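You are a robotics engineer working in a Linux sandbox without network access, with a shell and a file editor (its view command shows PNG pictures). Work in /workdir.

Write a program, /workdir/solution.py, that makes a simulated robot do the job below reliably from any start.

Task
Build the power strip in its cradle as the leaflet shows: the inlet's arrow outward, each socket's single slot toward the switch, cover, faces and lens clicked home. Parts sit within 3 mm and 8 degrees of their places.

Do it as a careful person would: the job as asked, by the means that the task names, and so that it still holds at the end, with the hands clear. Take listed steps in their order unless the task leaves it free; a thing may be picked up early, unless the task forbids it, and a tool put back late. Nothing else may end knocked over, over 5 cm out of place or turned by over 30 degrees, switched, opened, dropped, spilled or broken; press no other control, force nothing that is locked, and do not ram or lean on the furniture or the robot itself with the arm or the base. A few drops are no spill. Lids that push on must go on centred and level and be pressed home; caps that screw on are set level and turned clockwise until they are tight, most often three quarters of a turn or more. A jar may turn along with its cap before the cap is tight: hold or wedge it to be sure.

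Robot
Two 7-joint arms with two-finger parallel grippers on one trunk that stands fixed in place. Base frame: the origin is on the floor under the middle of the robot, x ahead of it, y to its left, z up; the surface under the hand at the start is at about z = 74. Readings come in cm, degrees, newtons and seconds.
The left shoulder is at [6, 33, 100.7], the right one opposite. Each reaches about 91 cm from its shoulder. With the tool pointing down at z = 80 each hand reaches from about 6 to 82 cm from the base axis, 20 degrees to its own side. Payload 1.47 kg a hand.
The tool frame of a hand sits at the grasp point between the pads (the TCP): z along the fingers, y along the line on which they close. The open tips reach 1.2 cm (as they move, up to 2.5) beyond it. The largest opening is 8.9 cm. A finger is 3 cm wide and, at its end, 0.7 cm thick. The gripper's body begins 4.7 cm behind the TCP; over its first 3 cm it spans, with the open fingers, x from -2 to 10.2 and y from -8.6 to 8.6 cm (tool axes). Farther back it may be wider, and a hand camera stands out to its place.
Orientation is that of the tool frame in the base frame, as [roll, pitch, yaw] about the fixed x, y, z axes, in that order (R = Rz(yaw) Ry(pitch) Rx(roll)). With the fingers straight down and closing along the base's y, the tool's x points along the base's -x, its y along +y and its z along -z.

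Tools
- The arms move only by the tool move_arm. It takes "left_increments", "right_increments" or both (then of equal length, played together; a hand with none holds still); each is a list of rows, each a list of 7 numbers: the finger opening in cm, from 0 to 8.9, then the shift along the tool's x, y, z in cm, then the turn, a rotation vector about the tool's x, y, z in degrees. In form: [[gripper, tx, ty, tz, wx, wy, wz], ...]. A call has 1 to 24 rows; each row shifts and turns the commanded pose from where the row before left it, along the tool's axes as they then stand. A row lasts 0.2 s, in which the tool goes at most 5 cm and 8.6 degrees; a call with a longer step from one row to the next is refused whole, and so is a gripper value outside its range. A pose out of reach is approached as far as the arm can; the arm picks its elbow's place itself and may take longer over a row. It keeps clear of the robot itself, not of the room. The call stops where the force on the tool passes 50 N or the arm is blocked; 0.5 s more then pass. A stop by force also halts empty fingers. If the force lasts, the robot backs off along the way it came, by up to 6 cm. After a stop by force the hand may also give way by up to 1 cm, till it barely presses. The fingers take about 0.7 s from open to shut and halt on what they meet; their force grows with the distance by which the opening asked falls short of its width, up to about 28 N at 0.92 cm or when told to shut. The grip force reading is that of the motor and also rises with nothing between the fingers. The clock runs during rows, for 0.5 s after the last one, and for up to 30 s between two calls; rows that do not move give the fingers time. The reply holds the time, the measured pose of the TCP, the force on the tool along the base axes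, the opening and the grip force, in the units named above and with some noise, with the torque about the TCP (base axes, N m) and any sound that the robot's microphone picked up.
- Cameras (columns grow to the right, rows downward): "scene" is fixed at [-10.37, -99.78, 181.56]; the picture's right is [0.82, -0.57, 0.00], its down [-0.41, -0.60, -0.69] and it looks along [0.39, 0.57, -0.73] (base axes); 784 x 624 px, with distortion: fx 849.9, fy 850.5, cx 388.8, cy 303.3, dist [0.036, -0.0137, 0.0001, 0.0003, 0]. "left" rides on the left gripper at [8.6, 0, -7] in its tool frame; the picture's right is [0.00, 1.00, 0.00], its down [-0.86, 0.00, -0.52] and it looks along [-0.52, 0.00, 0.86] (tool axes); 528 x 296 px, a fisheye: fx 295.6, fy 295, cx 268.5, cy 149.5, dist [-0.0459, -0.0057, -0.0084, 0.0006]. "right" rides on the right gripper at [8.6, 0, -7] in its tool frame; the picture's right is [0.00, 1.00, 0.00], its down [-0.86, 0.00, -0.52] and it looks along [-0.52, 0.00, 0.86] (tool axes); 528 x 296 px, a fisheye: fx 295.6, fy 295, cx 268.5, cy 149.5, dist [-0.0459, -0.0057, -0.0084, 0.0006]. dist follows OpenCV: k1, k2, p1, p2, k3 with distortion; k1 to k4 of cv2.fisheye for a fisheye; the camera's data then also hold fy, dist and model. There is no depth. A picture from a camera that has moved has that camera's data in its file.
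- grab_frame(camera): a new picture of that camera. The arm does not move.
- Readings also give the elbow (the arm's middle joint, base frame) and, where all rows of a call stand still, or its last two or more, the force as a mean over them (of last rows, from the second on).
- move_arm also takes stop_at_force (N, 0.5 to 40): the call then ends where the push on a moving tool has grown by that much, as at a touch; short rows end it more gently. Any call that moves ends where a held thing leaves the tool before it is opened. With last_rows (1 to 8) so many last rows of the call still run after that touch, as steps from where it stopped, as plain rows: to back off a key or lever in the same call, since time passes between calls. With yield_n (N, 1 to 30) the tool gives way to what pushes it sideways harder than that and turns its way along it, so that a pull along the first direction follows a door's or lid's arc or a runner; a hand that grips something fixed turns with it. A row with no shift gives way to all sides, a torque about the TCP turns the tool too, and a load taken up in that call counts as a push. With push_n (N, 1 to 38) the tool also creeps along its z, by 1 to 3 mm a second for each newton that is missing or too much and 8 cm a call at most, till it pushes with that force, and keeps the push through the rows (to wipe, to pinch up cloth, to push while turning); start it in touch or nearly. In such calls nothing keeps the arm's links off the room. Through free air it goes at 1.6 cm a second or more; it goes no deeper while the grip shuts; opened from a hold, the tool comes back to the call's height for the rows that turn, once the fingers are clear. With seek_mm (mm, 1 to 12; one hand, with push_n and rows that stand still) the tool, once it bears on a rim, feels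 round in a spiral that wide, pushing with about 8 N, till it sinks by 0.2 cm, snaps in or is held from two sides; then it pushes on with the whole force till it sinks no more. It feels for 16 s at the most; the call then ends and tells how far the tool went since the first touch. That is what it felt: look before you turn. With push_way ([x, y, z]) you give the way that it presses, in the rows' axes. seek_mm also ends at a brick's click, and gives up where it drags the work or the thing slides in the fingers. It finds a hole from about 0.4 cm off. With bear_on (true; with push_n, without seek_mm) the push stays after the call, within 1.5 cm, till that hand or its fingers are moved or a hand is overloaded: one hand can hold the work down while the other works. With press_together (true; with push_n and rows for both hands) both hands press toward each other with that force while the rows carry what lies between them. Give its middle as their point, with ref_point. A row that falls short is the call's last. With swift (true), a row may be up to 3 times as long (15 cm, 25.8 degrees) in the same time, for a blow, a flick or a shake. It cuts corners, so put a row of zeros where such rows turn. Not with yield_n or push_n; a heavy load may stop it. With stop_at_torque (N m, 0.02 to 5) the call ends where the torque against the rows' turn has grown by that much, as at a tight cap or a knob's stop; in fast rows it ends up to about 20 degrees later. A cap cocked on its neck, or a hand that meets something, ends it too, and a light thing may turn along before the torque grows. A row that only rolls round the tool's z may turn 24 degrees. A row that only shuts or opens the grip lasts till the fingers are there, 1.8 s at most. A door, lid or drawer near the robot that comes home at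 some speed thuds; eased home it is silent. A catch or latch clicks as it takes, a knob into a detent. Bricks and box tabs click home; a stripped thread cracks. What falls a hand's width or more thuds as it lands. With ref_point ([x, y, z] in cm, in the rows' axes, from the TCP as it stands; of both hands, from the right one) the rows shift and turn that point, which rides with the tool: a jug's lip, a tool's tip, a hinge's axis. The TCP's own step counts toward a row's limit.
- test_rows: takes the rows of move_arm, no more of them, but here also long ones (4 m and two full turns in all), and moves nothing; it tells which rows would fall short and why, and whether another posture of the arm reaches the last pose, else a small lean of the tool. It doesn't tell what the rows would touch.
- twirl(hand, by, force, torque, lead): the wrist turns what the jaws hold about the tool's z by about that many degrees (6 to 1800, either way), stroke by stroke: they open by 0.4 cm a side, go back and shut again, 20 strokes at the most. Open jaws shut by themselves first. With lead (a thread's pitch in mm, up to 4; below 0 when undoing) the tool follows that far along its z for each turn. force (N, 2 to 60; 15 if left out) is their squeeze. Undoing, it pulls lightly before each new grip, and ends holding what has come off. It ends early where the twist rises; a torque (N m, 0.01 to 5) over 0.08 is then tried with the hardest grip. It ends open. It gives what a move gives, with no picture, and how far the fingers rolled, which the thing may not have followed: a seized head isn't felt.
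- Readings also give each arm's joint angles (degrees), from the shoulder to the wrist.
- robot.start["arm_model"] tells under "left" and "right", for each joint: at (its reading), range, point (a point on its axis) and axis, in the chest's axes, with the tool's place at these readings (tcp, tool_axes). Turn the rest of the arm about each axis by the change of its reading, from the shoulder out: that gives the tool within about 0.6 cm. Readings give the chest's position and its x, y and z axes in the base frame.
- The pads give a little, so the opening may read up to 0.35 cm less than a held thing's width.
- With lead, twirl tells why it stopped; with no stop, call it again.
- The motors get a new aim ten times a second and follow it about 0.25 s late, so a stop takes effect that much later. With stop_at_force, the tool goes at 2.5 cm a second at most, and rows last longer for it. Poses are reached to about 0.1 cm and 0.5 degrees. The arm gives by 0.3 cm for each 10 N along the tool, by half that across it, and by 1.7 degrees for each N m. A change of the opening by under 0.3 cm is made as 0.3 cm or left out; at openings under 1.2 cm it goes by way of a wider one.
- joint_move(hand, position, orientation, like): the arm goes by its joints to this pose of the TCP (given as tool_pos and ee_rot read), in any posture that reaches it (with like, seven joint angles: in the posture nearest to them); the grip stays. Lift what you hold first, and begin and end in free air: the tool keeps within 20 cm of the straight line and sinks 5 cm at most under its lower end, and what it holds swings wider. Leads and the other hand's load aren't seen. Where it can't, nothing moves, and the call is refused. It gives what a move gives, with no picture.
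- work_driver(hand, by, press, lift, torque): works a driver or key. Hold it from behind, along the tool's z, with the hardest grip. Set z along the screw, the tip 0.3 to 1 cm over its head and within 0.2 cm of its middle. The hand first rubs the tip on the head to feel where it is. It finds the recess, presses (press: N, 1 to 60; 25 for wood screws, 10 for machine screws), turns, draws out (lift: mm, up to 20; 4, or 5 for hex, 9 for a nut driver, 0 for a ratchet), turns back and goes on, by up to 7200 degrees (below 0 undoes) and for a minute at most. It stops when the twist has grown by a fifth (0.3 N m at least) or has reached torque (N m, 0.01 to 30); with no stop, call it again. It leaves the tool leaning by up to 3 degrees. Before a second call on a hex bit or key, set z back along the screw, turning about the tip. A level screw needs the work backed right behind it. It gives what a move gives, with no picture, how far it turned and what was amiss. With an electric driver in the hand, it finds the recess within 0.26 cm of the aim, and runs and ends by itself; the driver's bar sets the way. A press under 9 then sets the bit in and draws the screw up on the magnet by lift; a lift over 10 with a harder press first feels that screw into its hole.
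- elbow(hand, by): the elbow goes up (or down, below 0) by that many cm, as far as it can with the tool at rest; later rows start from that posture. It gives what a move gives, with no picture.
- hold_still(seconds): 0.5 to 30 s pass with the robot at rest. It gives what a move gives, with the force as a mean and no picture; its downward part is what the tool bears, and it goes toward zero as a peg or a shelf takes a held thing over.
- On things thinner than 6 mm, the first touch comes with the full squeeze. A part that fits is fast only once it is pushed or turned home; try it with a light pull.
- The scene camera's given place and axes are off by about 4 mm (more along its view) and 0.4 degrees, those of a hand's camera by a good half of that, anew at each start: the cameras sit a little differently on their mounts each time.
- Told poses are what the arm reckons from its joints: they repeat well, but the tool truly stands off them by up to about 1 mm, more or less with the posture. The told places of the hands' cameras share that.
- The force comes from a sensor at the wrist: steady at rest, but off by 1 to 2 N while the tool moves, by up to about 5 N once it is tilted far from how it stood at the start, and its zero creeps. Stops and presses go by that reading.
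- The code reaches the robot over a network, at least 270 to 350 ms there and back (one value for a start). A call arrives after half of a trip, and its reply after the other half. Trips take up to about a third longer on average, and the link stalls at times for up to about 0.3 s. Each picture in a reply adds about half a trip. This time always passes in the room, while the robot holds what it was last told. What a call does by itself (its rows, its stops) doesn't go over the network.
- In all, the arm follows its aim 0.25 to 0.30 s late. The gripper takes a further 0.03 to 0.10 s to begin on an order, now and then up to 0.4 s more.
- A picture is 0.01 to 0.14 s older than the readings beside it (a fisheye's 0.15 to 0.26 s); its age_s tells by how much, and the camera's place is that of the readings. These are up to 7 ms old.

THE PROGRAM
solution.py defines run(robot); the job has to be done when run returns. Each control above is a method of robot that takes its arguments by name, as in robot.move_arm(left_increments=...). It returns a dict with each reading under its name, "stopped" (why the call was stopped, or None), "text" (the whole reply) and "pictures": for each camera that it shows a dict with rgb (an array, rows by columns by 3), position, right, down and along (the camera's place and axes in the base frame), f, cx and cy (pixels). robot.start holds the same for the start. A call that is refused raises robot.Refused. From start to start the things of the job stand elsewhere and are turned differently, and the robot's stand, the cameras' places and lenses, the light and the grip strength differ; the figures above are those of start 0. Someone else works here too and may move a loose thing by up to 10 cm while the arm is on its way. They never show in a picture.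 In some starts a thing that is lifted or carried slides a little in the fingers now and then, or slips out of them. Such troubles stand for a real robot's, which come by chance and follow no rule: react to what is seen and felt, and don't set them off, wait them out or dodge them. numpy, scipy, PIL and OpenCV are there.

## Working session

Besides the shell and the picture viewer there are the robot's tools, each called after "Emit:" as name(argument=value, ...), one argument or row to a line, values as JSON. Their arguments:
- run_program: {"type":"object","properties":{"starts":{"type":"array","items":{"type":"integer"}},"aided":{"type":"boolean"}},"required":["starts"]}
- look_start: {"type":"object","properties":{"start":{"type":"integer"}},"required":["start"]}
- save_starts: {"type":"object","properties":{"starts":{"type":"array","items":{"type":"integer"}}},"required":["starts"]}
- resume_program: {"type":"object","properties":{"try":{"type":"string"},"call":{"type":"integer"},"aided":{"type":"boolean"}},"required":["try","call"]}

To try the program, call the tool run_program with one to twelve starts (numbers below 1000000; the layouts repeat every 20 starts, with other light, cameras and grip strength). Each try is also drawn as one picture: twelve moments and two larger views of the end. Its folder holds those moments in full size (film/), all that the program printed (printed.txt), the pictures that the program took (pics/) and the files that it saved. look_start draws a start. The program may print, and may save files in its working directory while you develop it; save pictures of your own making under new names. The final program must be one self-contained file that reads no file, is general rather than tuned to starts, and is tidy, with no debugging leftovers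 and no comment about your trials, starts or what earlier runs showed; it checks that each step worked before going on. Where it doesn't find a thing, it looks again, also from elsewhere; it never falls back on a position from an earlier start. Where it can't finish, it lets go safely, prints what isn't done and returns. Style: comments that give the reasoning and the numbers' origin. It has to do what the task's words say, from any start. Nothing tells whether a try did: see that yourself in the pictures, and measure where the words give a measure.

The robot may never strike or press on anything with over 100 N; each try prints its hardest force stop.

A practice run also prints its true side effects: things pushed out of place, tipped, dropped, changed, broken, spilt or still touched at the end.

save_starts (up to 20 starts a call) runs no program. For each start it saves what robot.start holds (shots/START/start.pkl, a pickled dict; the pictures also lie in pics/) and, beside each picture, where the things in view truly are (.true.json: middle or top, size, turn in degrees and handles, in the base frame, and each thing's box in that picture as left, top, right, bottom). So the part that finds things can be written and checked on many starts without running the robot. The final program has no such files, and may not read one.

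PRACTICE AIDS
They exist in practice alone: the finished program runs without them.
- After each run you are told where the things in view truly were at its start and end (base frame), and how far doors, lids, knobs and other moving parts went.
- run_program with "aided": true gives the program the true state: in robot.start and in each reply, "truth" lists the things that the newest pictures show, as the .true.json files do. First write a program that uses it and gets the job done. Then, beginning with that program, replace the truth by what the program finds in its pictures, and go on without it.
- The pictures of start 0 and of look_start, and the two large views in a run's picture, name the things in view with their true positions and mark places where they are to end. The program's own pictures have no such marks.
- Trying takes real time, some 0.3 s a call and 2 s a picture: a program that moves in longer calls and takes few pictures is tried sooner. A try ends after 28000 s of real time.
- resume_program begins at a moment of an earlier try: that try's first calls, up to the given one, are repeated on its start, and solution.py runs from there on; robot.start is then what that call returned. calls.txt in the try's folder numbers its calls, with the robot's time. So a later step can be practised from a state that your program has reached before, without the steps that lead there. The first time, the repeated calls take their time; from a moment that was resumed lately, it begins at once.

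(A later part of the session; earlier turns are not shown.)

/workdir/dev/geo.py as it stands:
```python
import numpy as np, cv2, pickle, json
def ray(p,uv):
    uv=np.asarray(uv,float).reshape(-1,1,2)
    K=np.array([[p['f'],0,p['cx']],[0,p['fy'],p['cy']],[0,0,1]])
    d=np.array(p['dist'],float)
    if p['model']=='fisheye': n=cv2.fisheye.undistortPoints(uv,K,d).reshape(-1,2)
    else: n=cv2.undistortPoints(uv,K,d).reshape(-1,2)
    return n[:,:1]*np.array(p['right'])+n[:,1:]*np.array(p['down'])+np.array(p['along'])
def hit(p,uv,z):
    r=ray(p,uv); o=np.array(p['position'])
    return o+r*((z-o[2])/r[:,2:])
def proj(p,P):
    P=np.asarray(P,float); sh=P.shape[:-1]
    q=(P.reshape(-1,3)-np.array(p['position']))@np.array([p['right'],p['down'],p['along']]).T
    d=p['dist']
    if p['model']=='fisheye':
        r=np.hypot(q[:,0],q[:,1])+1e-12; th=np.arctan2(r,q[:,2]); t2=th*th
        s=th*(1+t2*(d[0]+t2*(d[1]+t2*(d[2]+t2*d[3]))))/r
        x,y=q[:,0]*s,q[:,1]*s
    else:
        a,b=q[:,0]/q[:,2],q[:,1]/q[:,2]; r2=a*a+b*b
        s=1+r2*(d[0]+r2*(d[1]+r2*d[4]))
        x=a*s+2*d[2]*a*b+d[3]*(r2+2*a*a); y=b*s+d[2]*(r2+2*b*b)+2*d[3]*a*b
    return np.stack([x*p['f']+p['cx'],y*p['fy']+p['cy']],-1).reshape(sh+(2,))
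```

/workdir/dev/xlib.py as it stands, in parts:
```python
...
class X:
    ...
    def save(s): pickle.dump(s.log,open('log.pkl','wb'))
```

Emit:
run_program(
  starts=[0],
  aided=true,
)

```text
start 0: the program ran to its end; ended at 148 s after 121 calls; force stops 0; side effects: none; picture: runs/003_start0/film.png
truly, at the start (base frame, cm): lower shell middle [40.3, -25.5, 74.9], turned -87.0 degrees; contact rail middle [58.4, -50.0, 75.2], turned -7.0 degrees; contact rail middle [57.9, -53.8, 75.2], turned -7.0 degrees; mains inlet middle [61.4, 33.9, 75.5], turned 78.0 degrees; rocker switch middle [52.7, 10.0, 76.2], turned -101.0 degrees; sleeved resistor middle [67.9, 30.0, 74.5], turned 147.0 degrees; contact block middle [42.5, 17.1, 75.0], turned 23.0 degrees; safety shutter middle [48.5, 39.6, 74.6], turned -105.0 degrees; contact block middle [45.3, -4.8, 75.0], turned 168.0 degrees; safety shutter middle [67.7, 25.3, 74.6], turned 52.0 degrees; contact block middle [75.3, -11.7, 75.0], turned 23.0 degrees; safety shutter middle [43.1, 24.2, 74.6], turned 93.0 degrees; contact block middle [41.3, 8.3, 75.0], turned -60.0 degrees; safety shutter middle [66.9, 20.4, 74.6], turned -70.0 degrees; strip cover middle [67.7, -8.0, 75.5], turned -91.0 degrees; socket face middle [74.0, -33.1, 74.7], turned -24.0 degrees
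truly, at the end (base frame, cm): lower shell middle [40.3, -25.5, 74.9], turned -87.0 degrees; contact rail middle [58.4, -50.0, 75.2], turned -7.0 degrees; contact rail middle [57.9, -53.8, 75.2], turned -7.0 degrees; mains inlet middle [61.4, 33.9, 75.5], turned 78.0 degrees; rocker switch middle [52.7, 10.0, 76.2], turned -101.0 degrees; sleeved resistor middle [67.9, 30.0, 74.5], turned 147.0 degrees; contact block middle [42.5, 17.1, 75.0], turned 23.0 degrees; safety shutter middle [48.5, 39.6, 74.6], turned -105.0 degrees; contact block middle [45.3, -4.8, 75.0], turned 168.0 degrees; safety shutter middle [67.7, 25.3, 74.6], turned 52.0 degrees; safety shutter middle [43.1, 24.2, 74.6], turned 93.0 degrees; contact block middle [41.3, 8.3, 75.0], turned -60.0 degrees; safety shutter middle [66.9, 20.4, 74.6], turned -70.0 degrees; strip cover middle [67.7, -8.0, 75.5], turned -91.0 degrees; socket face middle [74.0, -33.1, 74.7], turned -24.0 degrees; socket face middle [55.1, -37.9, 74.7], turned 1.0 degrees
.2] w 8.88 0.1 J [129.4, -89.6, -85.3, 120.6, -88.6, 78.8, -175.4] []
left t 117.9 err [-0.02 -0.05 -0.06] [-0.04  0.09 -0.03] F [-0.1, 0.2, -0.3] w 8.88 0.0 J [129.8, -89.1, -82.9, 120.1, -86.8, 80.7, -175.4] []
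left t 119.4 err [-11.43 -10.98  -0.02] [-21.74 -18.87 -18.35] F [0.3, 0.1, 0.0] w 8.88 0.0 J [143.8, -96.6, -72.1, 94.4, -92.0, 110.5, -175.3] []
left t 120.4 err [-11.04 -10.63   3.69] [-20.9  -18.15 -17.44] F [-0.1, -0.3, -0.1] w 8.88 0.1 J [144.5, -96.1, -72.6, 92.5, -91.8, 110.9, -175.3] []
left t 122.0 err [0.   0.   0.09] [-0.08 -0.06  0.  ] F [0.1, -0.1, -0.1] w 8.88 0.0 J [144.5, -95.8, -72.3, 92.4, -91.6, 111.1, -175.2] []
left t 124.4 err [ 0.1  -0.05  0.04] [-0.  0. -0.] F [-0.1, -0.2, 0.0] w 8.88 0.0 J [124.6, -97.5, -76.3, 97.8, -97.8, 89.6, -172.5] []
left t 126.2 err [-0.07  0.07  0.03] [-0.  0. -0.] F [-0.2, -0.2, 0.0] w 8.88 0.0 J [122.7, -97.7, -82.6, 98.9, -98.5, 83.5, -172.4] []
left t 127.8 err [-0.12 -0.02  0.02] [ 8.00e-02 -4.20e-01  8.65e+01] F [0.0, -0.1, -0.1] w 8.88 0.0 J [122.2, -87.9, -90.5, 98.7, -89.5, 74.3, -175.5] []
left t 129.4 err [-0.11 -0.03 -0.03] [-0.14 -0.02 -0.03] F [-0.1, -0.2, 0.0] w 8.88 0.0 J [122.5, -88.9, -83.5, 98.2, -89.4, 81.3, -175.7] []
left t 131.9 err [ 0.06 -0.02 -0.01] [ 0.03 -0.08 -0.05] F [0.1, 0.1, -0.4] w 8.88 0.0 J [154.3, -73.2, -89.9, 104.3, -67.5, 116.5, -167.7] []
left t 133.0 err [ 0.   -0.01 -0.04] [ 0.13 -0.04 -0.05] F [-0.5, -0.1, -0.6] w 8.88 0.0 J [154.4, -75.1, -92.7, 105.4, -69.8, 114.0, -167.3] []
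left t 135.7 err [ 0.07  0.06 -0.05] [0.07 0.35 0.62] F [-0.1, -0.4, 0.0] w 8.88 0.1 J [106.1, -89.5, -86.8, 144.6, -88.0, 76.7, -175.5] []
left t 137.2 err [ 0.14  0.01 -0.05] [ 0.33  0.22 90.62] F [-0.1, -0.4, 0.0] w 8.88 0.1 J [106.3, -89.5, -86.8, 144.4, -87.9, 76.7, -175.5] []
left t 138.7 err [-0.08  0.    0.02] [-0.14 -0.17  0.03] F [-0.2, -0.2, 0.0] w 8.88 0.0 J [106.5, -88.6, -80.8, 144.0, -82.7, 79.4, -175.4] []
left t 141.6 err [-0.06  0.03  0.02] [0.05 0.19 0.2 ] F [-0.2, 0.1, -0.1] w 8.88 0.1 J [125.9, -70.5, -96.6, 90.0, -59.9, 113.3, -159.5] []
left t 142.7 err [ 0.05 -0.04 -0.03] [ 0.03  0.1  -0.  ] F [-0.2, -0.3, -0.5] w 8.88 0.1 J [126.2, -73.1, -99.0, 91.1, -62.4, 110.3, -159.4] []
left t 145.3 err [-0.01  0.01  0.06] [ 0.11 -0.34 -0.15] F [0.3, 0.0, -0.1] w 8.88 0.0 J [79.3, -83.4, -88.8, 141.3, -91.9, 71.9, -153.4] []
left t 147.2 err [ 0.03  0.01 -0.01] [-0.23 -0.31 71.55] F [-0.1, -0.2, -0.2] w 8.88 0.0 J [79.1, -88.5, -88.2, 139.1, -89.2, 74.8, -175.2] []
```

```bash
cd /workdir; python3 -c "
import pickle,cv2,numpy as np,sys
L=pickle.load(open('runs/003_start0/log.pkl','rb'))
print([(i,p['name']) for i,p in enumerate(L)])
im=[cv2.resize(p['rgb'],None,fx=1.5,fy=1.5,interpolation=cv2.INTER_CUBIC) for p in L]
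def sheet(ids,fn): cv2.imwrite(fn,np.vstack([np.hstack([im[i] for i in ids[k:k+2]]) for k in range(0,len(ids),2)])[...,::-1])
sheet([0,3,4,7,8,9],'/tmp/a.png')
sheet([10,11,12,14,16,17],'/tmp/b.png')
sheet([18,19,20,21,22,23],'/tmp/c.png')
"
```

```text
[(0, 'shell'), (1, 'shell'), (2, 'shell'), (3, 'shell'), (4, 'shell'), (5, 'shell'), (6, 'shell'), (7, 'shell'), (8, 'shell'), (9, 'shell'), (10, 'cradle'), (11, 'cradle'), (12, 'cradle'), (13, 'cradle'), (14, 'cover'), (15, 'cover'), (16, 'cover'), (17, 'cover'), (18, 'face'), (19, 'face'), (20, 'lens'), (21, 'rail'), (22, 'rail'), (23, 'rail'), (24, 'inlet'), (25, 'inlet'), (26, 'inlet'), (27, 'switch'), (28, 'switch'), (29, 'switch'), (30, 'res'), (31, 'res'), (32, 'res'), (33, 'block'), (34, 'block'), (35, 'block'), (36, 'shutter'), (37, 'shutter'), (38, 'shutter')]
```

View /tmp/a.png

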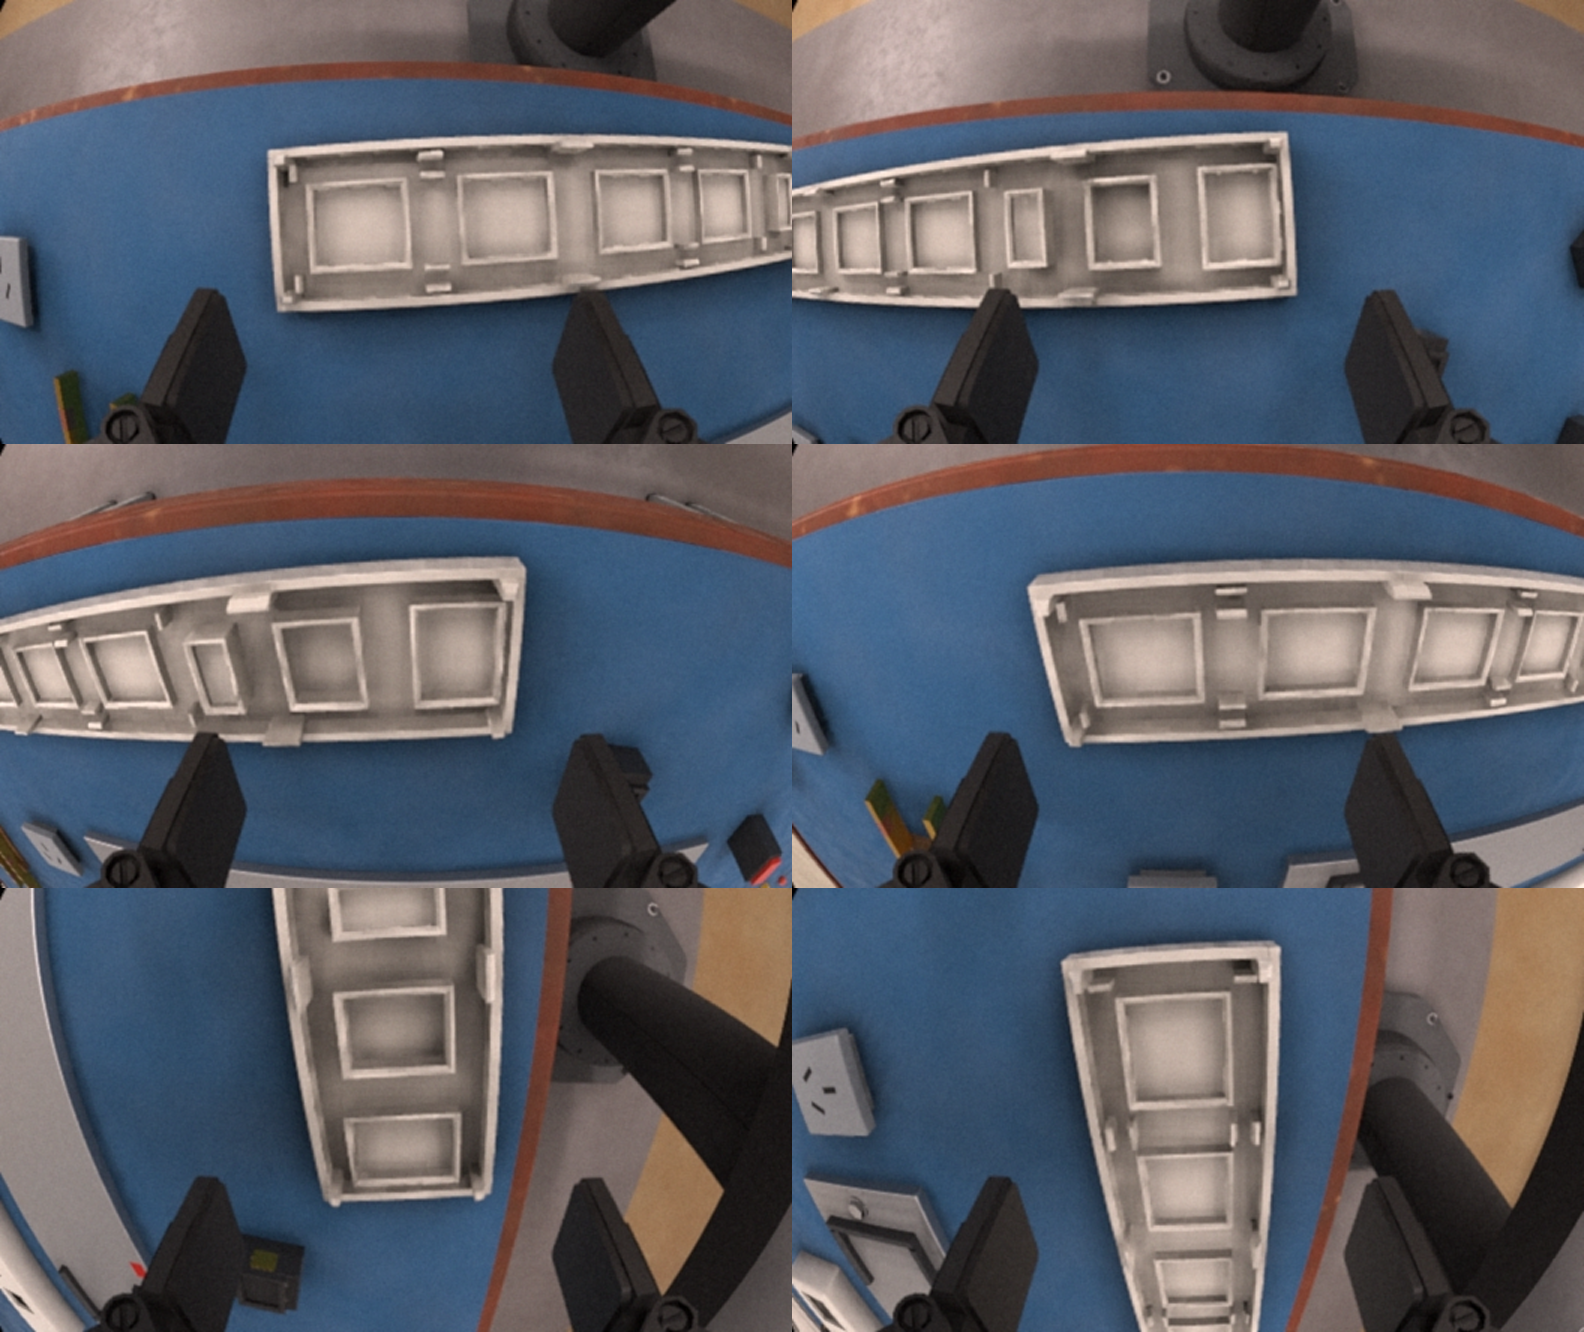

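View /tmp/b.png

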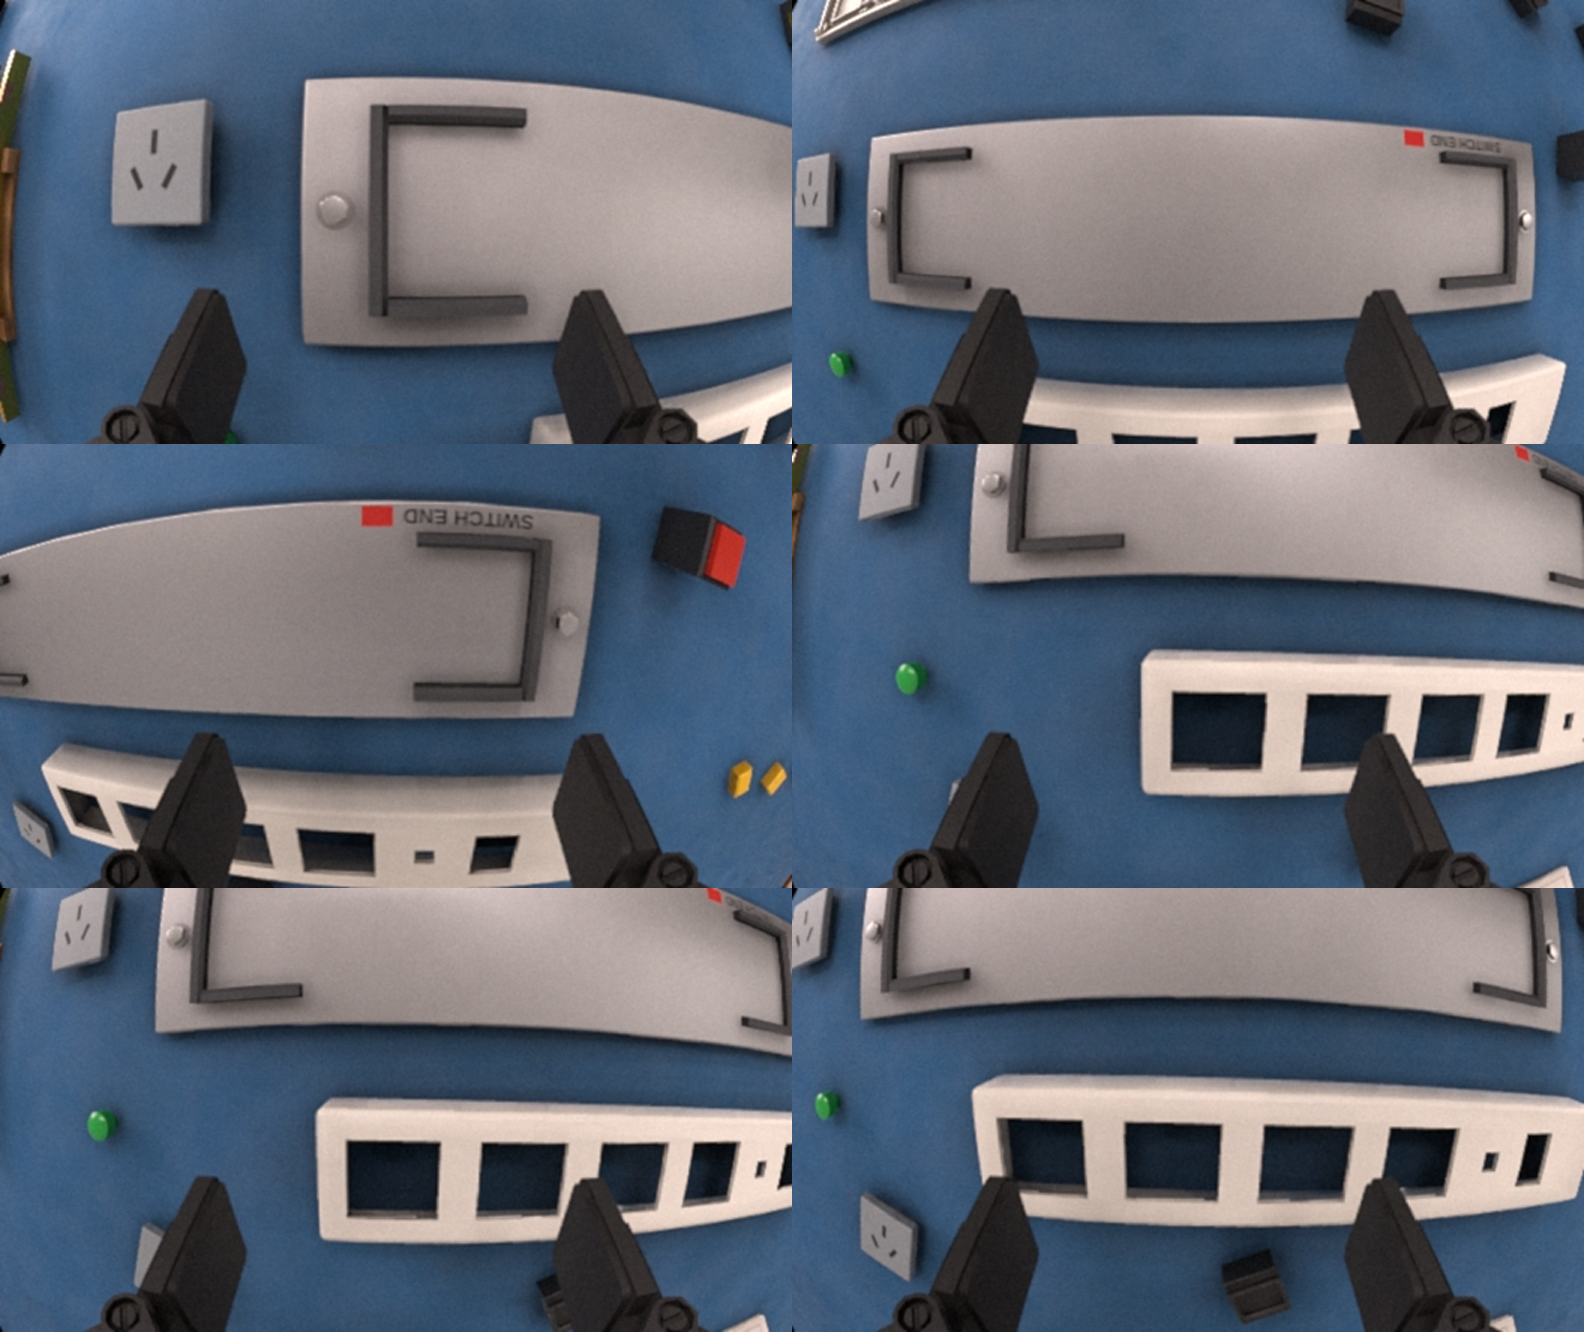

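View /tmp/c.png

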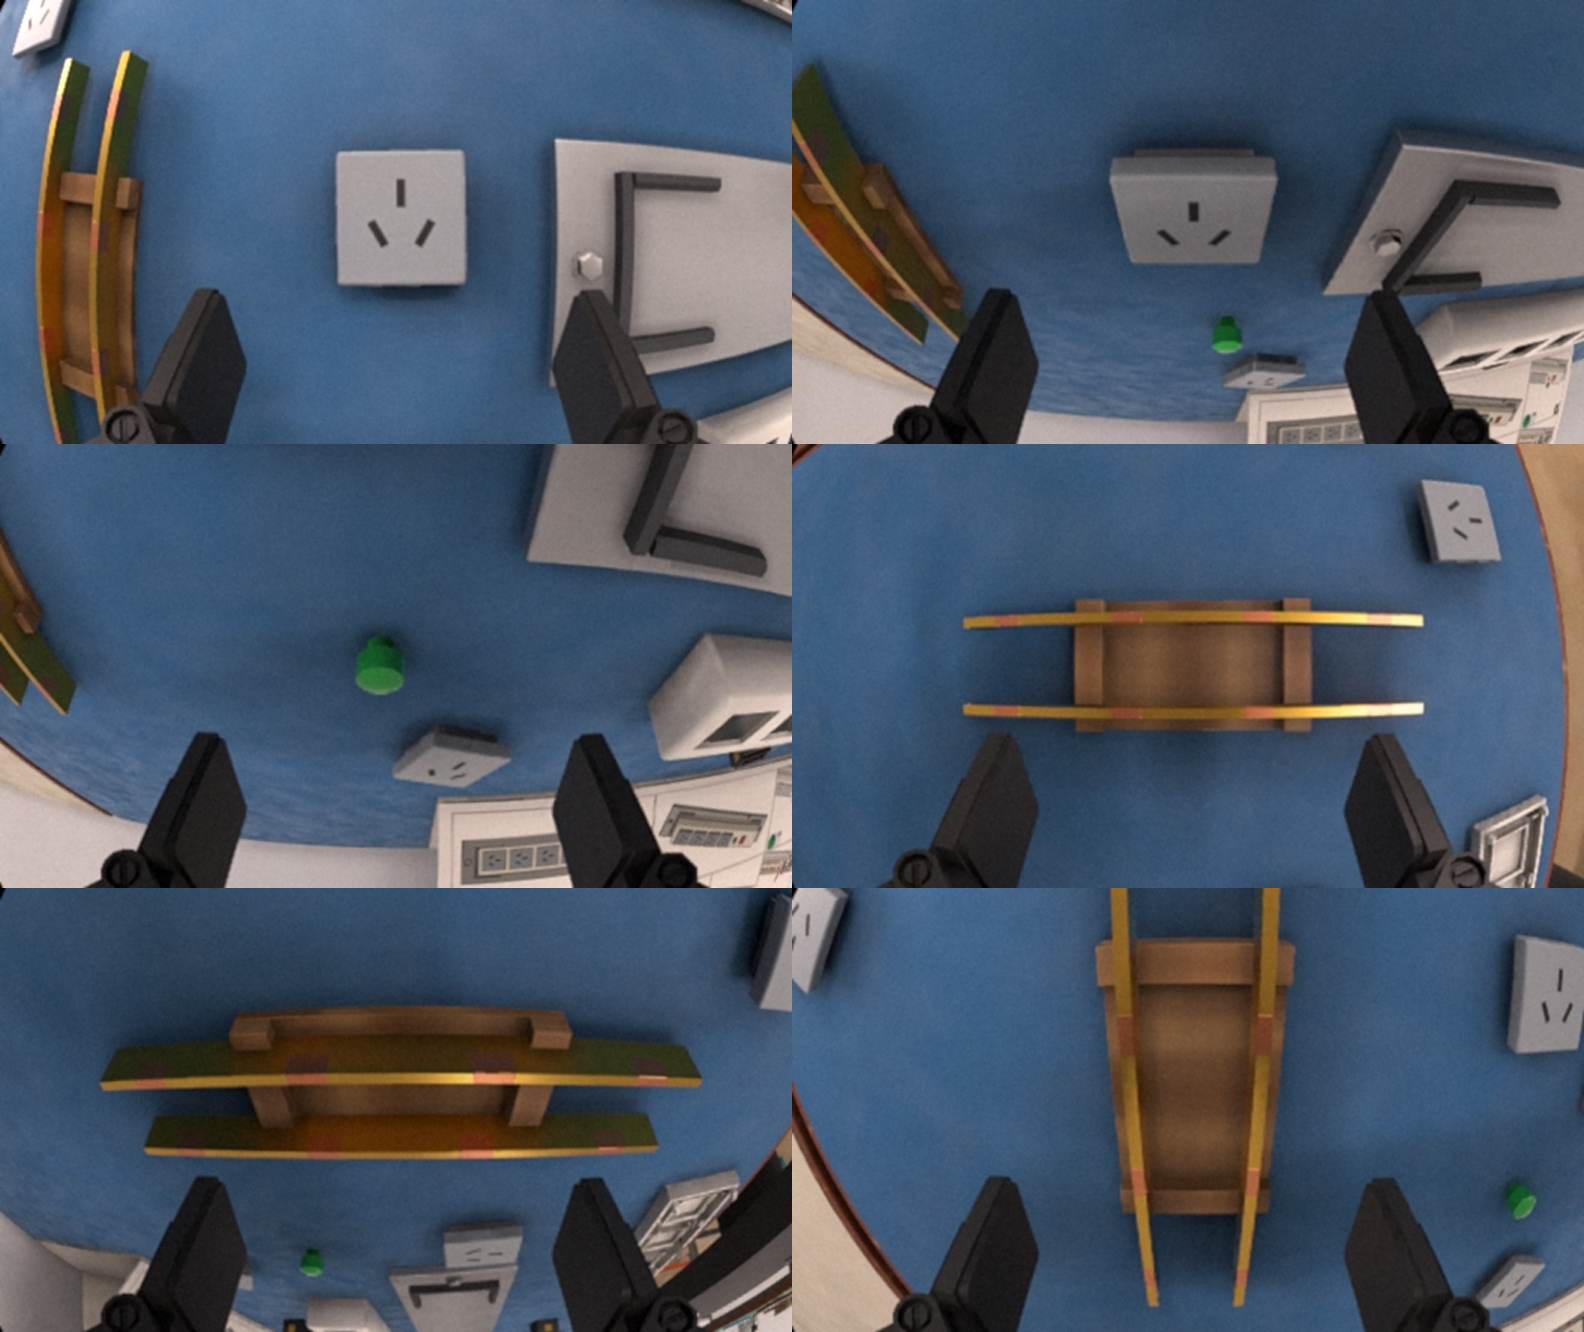

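```bash
cd /workdir; python3 -c "
import pickle,cv2,numpy as np,sys
sys.path.insert(0,'dev')
from geo import *
L=pickle.load(open('runs/003_start0/log.pkl','rb'))
P={'inlet':[61.4,33.9,75.5],'switch':[52.7,10,76.2],'res':[67.9,30,74.5],'block':[42.5,17.1,75],'shutter':[48.5,39.6,74.6]}
T=[]
for p in L[24:]:
    u,v=proj(p,P[p['name']]); print(p['name'],u,v)
    c=cv2.getRectSubPix(p['rgb'],(120,120),(u,v))
    c=(255*(c/255.)**0.6).astype(np.uint8)
    T.append(cv2.resize(c,None,fx=2.6,fy=2.6,interpolation=cv2.INTER_CUBIC))
cv2.imwrite('/tmp/a.png',np.hstack([np.vstack(T[k:k+3]) for k in range(0,15,3)])[...,::-1])
"
```

```text
inlet 270.7987469207888 158.7510525047188
inlet 268.44957164156256 143.74256175761772
inlet 270.8929559937152 145.11841294581322
switch 272.2627726222568 153.03478251919765
switch 269.4350032747955 142.11340730392178
switch 269.2247696438427 143.40281422013825
res 480.97488317224156 85.29717505487046
res 269.65062201731723 153.87719414216025
res 272.0530627349377 154.31135639046934
block 269.2000056255813 152.59392749848257
block 268.8227617727381 146.1028166931949
block 268.5945825296083 146.18883324841565
shutter 269.5059891939999 150.97821321441415
shutter 270.0236529027209 146.81101581179067
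shutter 269.9557438581146 147.0930473599043
```

View /tmp/a.png

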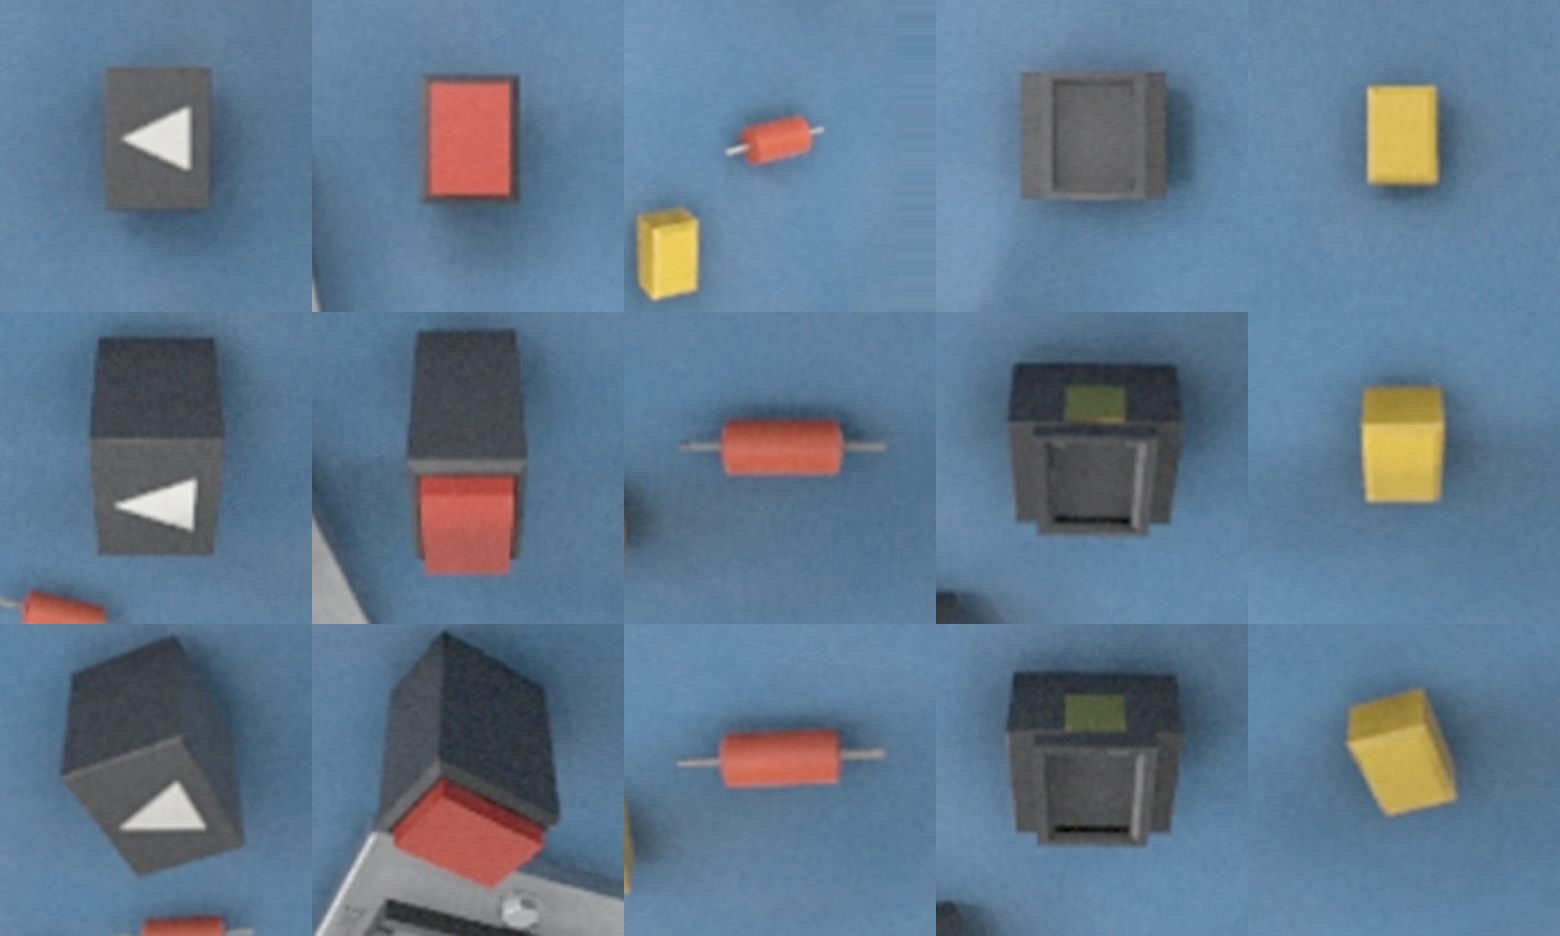

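```bash
cd /workdir; python3 -c "
import pickle,cv2,numpy as np,sys
from scipy.spatial.transform import Rotation as Rot
np.set_printoptions(precision=3,suppress=True,linewidth=200)
for s in range(20):
    st=pickle.load(open(f'shots/{s}/start.pkl','rb'))
    o=[]
    for h in ('left','right'):
        p=st['pictures'][h]; R=Rot.from_euler('xyz',st[h+'_ee_rot'],degrees=True).as_matrix(); t=np.array(st[h+'_tool_pos'])
        o+=[R.T@(p['position']-t),R.T@p['along']]
    print(s,*o,p['f'],p['cx'],p['cy'],p['rgb'].shape,st['pictures']['left']['f'],p['dist'],st['pictures']['scene']['position'])
print(st['arm_model'])
"
```

```text
0 [ 8.71 -0.04 -6.88] [-0.518 -0.001  0.855] [ 8.64  -0.048 -7.04 ] [-0.518 -0.001  0.855] 295.6 268.5 149.5 (296, 528, 3) 295.6 [-0.046 -0.006 -0.008  0.001] [-10.37 -99.78 181.56]
1 [ 8.71 -0.09 -6.9 ] [-0.518  0.     0.855] [ 8.61 -0.04 -7.04] [-0.518 -0.001  0.855] 295.6 268.5 149.5 (296, 528, 3) 295.6 [-0.046 -0.006 -0.008  0.001] [ 11.69 -35.72 214.94]
2 [ 8.742 -0.077 -6.885] [-0.517  0.     0.856] [ 8.62 -0.06 -7.04] [-0.517 -0.     0.856] 295.6 268.5 149.5 (296, 528, 3) 295.6 [-0.046 -0.006 -0.008  0.001] [ 29.81 -42.44 184.13]
3 [ 8.7   -0.075 -6.91 ] [-0.518 -0.001  0.855] [ 8.6   -0.055 -7.05 ] [-0.517 -0.     0.856] 295.6 268.5 149.5 (296, 528, 3) 295.6 [-0.046 -0.006 -0.008  0.001] [ 11.82 -99.73 142.37]
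4 [ 8.72 -0.04 -6.89] [-0.517  0.     0.856] [ 8.6   -0.043 -7.04 ] [-0.518  0.001  0.856] 295.6 268.5 149.5 (296, 528, 3) 295.6 [-0.046 -0.006 -0.008  0.001] [ 18.36 -39.47 188.55]
5 [ 8.71 -0.07 -6.89] [-0.517  0.002  0.856] [ 8.61  -0.028 -7.05 ] [-0.517  0.001  0.856] 295.6 268.5 149.5 (296, 528, 3) 295.6 [-0.046 -0.006 -0.008  0.001] [ 14.25 -92.23 146.76]
6 [ 8.73  -0.085 -6.9  ] [-0.517  0.001  0.856] [ 8.62 -0.05 -7.05] [-0.517 -0.001  0.856] 295.6 268.5 149.5 (296, 528, 3) 295.6 [-0.046 -0.006 -0.008  0.001] [ 40.07  57.86 178.13]
7 [ 8.72 -0.06 -6.9 ] [-0.517 -0.001  0.856] [ 8.61 -0.06 -7.04] [-0.517 -0.     0.856] 295.6 268.5 149.5 (296, 528, 3) 295.6 [-0.046 -0.006 -0.008  0.001] [  5.57 -30.48 224.33]
8 [ 8.73 -0.06 -6.89] [-0.518  0.     0.855] [ 8.63  -0.035 -7.03 ] [-0.519  0.     0.855] 295.6 268.5 149.5 (296, 528, 3) 295.6 [-0.046 -0.006 -0.008  0.001] [  6.62  74.75 138.76]
9 [ 8.73  -0.075 -6.89 ] [-0.517 -0.     0.856] [ 8.63  -0.055 -7.05 ] [-0.516  0.001  0.856] 295.6 268.5 149.5 (296, 528, 3) 295.6 [-0.046 -0.006 -0.008  0.001] [ 13.98 104.59 139.45]
10 [ 8.7  -0.05 -6.88] [-0.517 -0.001  0.856] [ 8.63  -0.065 -7.04 ] [-0.519 -0.     0.855] 295.6 268.5 149.5 (296, 528, 3) 295.6 [-0.046 -0.006 -0.008  0.001] [ 11.25 -16.62 219.35]
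11 [ 8.738 -0.07  -6.885] [-0.518  0.001  0.855] [ 8.62  -0.055 -7.05 ] [-0.518  0.     0.856] 295.6 268.5 149.5 (296, 528, 3) 295.6 [-0.046 -0.006 -0.008  0.001] [ -3.72  81.03 119.36]
12 [ 8.74 -0.07 -6.88] [-0.517  0.001  0.856] [ 8.59 -0.05 -7.03] [-0.517  0.001  0.856] 295.6 268.5 149.5 (296, 528, 3) 295.6 [-0.046 -0.006 -0.008  0.001] [  6.14   0.01 185.83]
13 [ 8.71 -0.09 -6.92] [-0.517  0.001  0.856] [ 8.632 -0.045 -7.035] [-0.518  0.001  0.855] 295.6 268.5 149.5 (296, 528, 3) 295.6 [-0.046 -0.006 -0.008  0.001] [ 15.49 -35.3  186.62]
14 [ 8.76 -0.02 -6.9 ] [-0.516 -0.001  0.857] [ 8.64  -0.085 -7.02 ] [-0.517 -0.001  0.856] 295.6 268.5 149.5 (296, 528, 3) 295.6 [-0.046 -0.006 -0.008  0.001] [ 19.72 119.96 134.83]
15 [ 8.718 -0.089 -6.875] [-0.518 -0.001  0.856] [ 8.63 -0.06 -7.05] [-0.518 -0.001  0.855] 295.6 268.5 149.5 (296, 528, 3) 295.6 [-0.046 -0.006 -0.008  0.001] [ 12.77  73.7  190.56]
16 [ 8.72 -0.06 -6.9 ] [-0.518  0.002  0.856] [ 8.63 -0.04 -7.03] [-0.518  0.002  0.855] 295.6 268.5 149.5 (296, 528, 3) 295.6 [-0.046 -0.006 -0.008  0.001] [ 23.43 -90.02 148.52]
17 [ 8.72  -0.055 -6.91 ] [-0.517  0.001  0.856] [ 8.628 -0.015 -7.035] [-0.517  0.     0.856] 295.6 268.5 149.5 (296, 528, 3) 295.6 [-0.046 -0.006 -0.008  0.001] [ 25.09  76.4  122.22]
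18 [ 8.73  -0.035 -6.89 ] [-0.517 -0.001  0.856] [ 8.63  -0.085 -7.04 ] [-0.516  0.     0.857] 295.6 268.5 149.5 (296, 528, 3) 295.6 [-0.046 -0.006 -0.008  0.001] [  1.62  49.11 170.53]
19 [ 8.72 -0.08 -6.9 ] [-0.517 -0.002  0.856] [ 8.6  -0.07 -7.03] [-0.518 -0.002  0.856] 295.6 268.5 149.5 (296, 528, 3) 295.6 [-0.046 -0.006 -0.008  0.001] [  5.05  78.59 192.58]
{'left': {'at': [39.91, -12.77, -13.56, 119.52, -3.09, 72.94, -152.45], 'range': [[-175.0, 175.0], [-116.0, 118.0], [-175.0, 175.0], [-3.0, 181.0], [-175.0, 175.0], [-95.0, 178.0], [-175.0, 175.0]], 'point': [[6.0, 33.0, 0.0], [6.0, 33.0, 0.0], [1.03, 37.15, 28.58], [5.64, 34.9, 29.7], [36.87, 19.06, 27.05], [36.87, 19.06, 27.05], [43.6, 15.54, 17.34]], 'axis': [[0.0, 0.0, -1.0], [0.6416, 0.767, 0.0], [0.1695, -0.1418, -0.9753], [0.4484, 0.8923, -0.0518], [-0.8472, 0.4428, 0.2936], [0.4631, 0.8863, -0.0003], [0.0004, 0.0001, 1.0]], 'slides': [False, False, False, False, False, False, False], 'tcp': [43.59, 15.54, 2.36], 'tool_axes': [[-1.0, 0.0006, 0.0004], [0.0006, 1.0, -0.0001], [-0.0004, -0.0001, -1.0]]}, 'right': {'at': [82.63, -23.44, -49.44, 119.0, -18.07, 77.36, -140.31], 'range': [[-175.0, 175.0], [-116.0, 118.0], [-175.0, 175.0], [-3.0, 181.0], [-175.0, 175.0], [-95.0, 178.0], [-175.0, 175.0]], 'point': [[6.0, -33.0, 0.0], [6.0, -33.0, 0.0], [4.5, -44.56, 26.88], [8.86, -41.96, 28.24], [37.34, -21.42, 27.94], [37.34, -21.42, 27.94], [43.19, -16.57, 18.25]], 'axis': [[0.0, 0.0, 1.0], [-0.9917, 0.1283, 0.0], [-0.051, -0.3945, 0.9175], [-0.5555, 0.7747, 0.3022], [0.7506, 0.6235, -0.2186], [-0.6391, 0.7691, -0.0006], [0.0006, -0.0003, -1.0]], 'slides': [False, False, False, False, False, False, False], 'tcp': [43.2, -16.57, 3.27], 'tool_axes': [[-1.0, -0.0007, -0.0006], [-0.0007, 1.0, -0.0003], [0.0006, -0.0003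, -1.0]]}}
```

```bash
cd /workdir; python3 -c "
from PIL import Image
im=Image.new('RGB',(528*3,296*6))
k=0
for s in range(1,19):
    im.paste(Image.open(f'shots/{s}/pics/000_'+('left' if s%2 else 'right')+'.png'),(528*(k%3),296*(k//3)));k+=1
im.save('/tmp/a.png')
"
```

```text
(no output)
```

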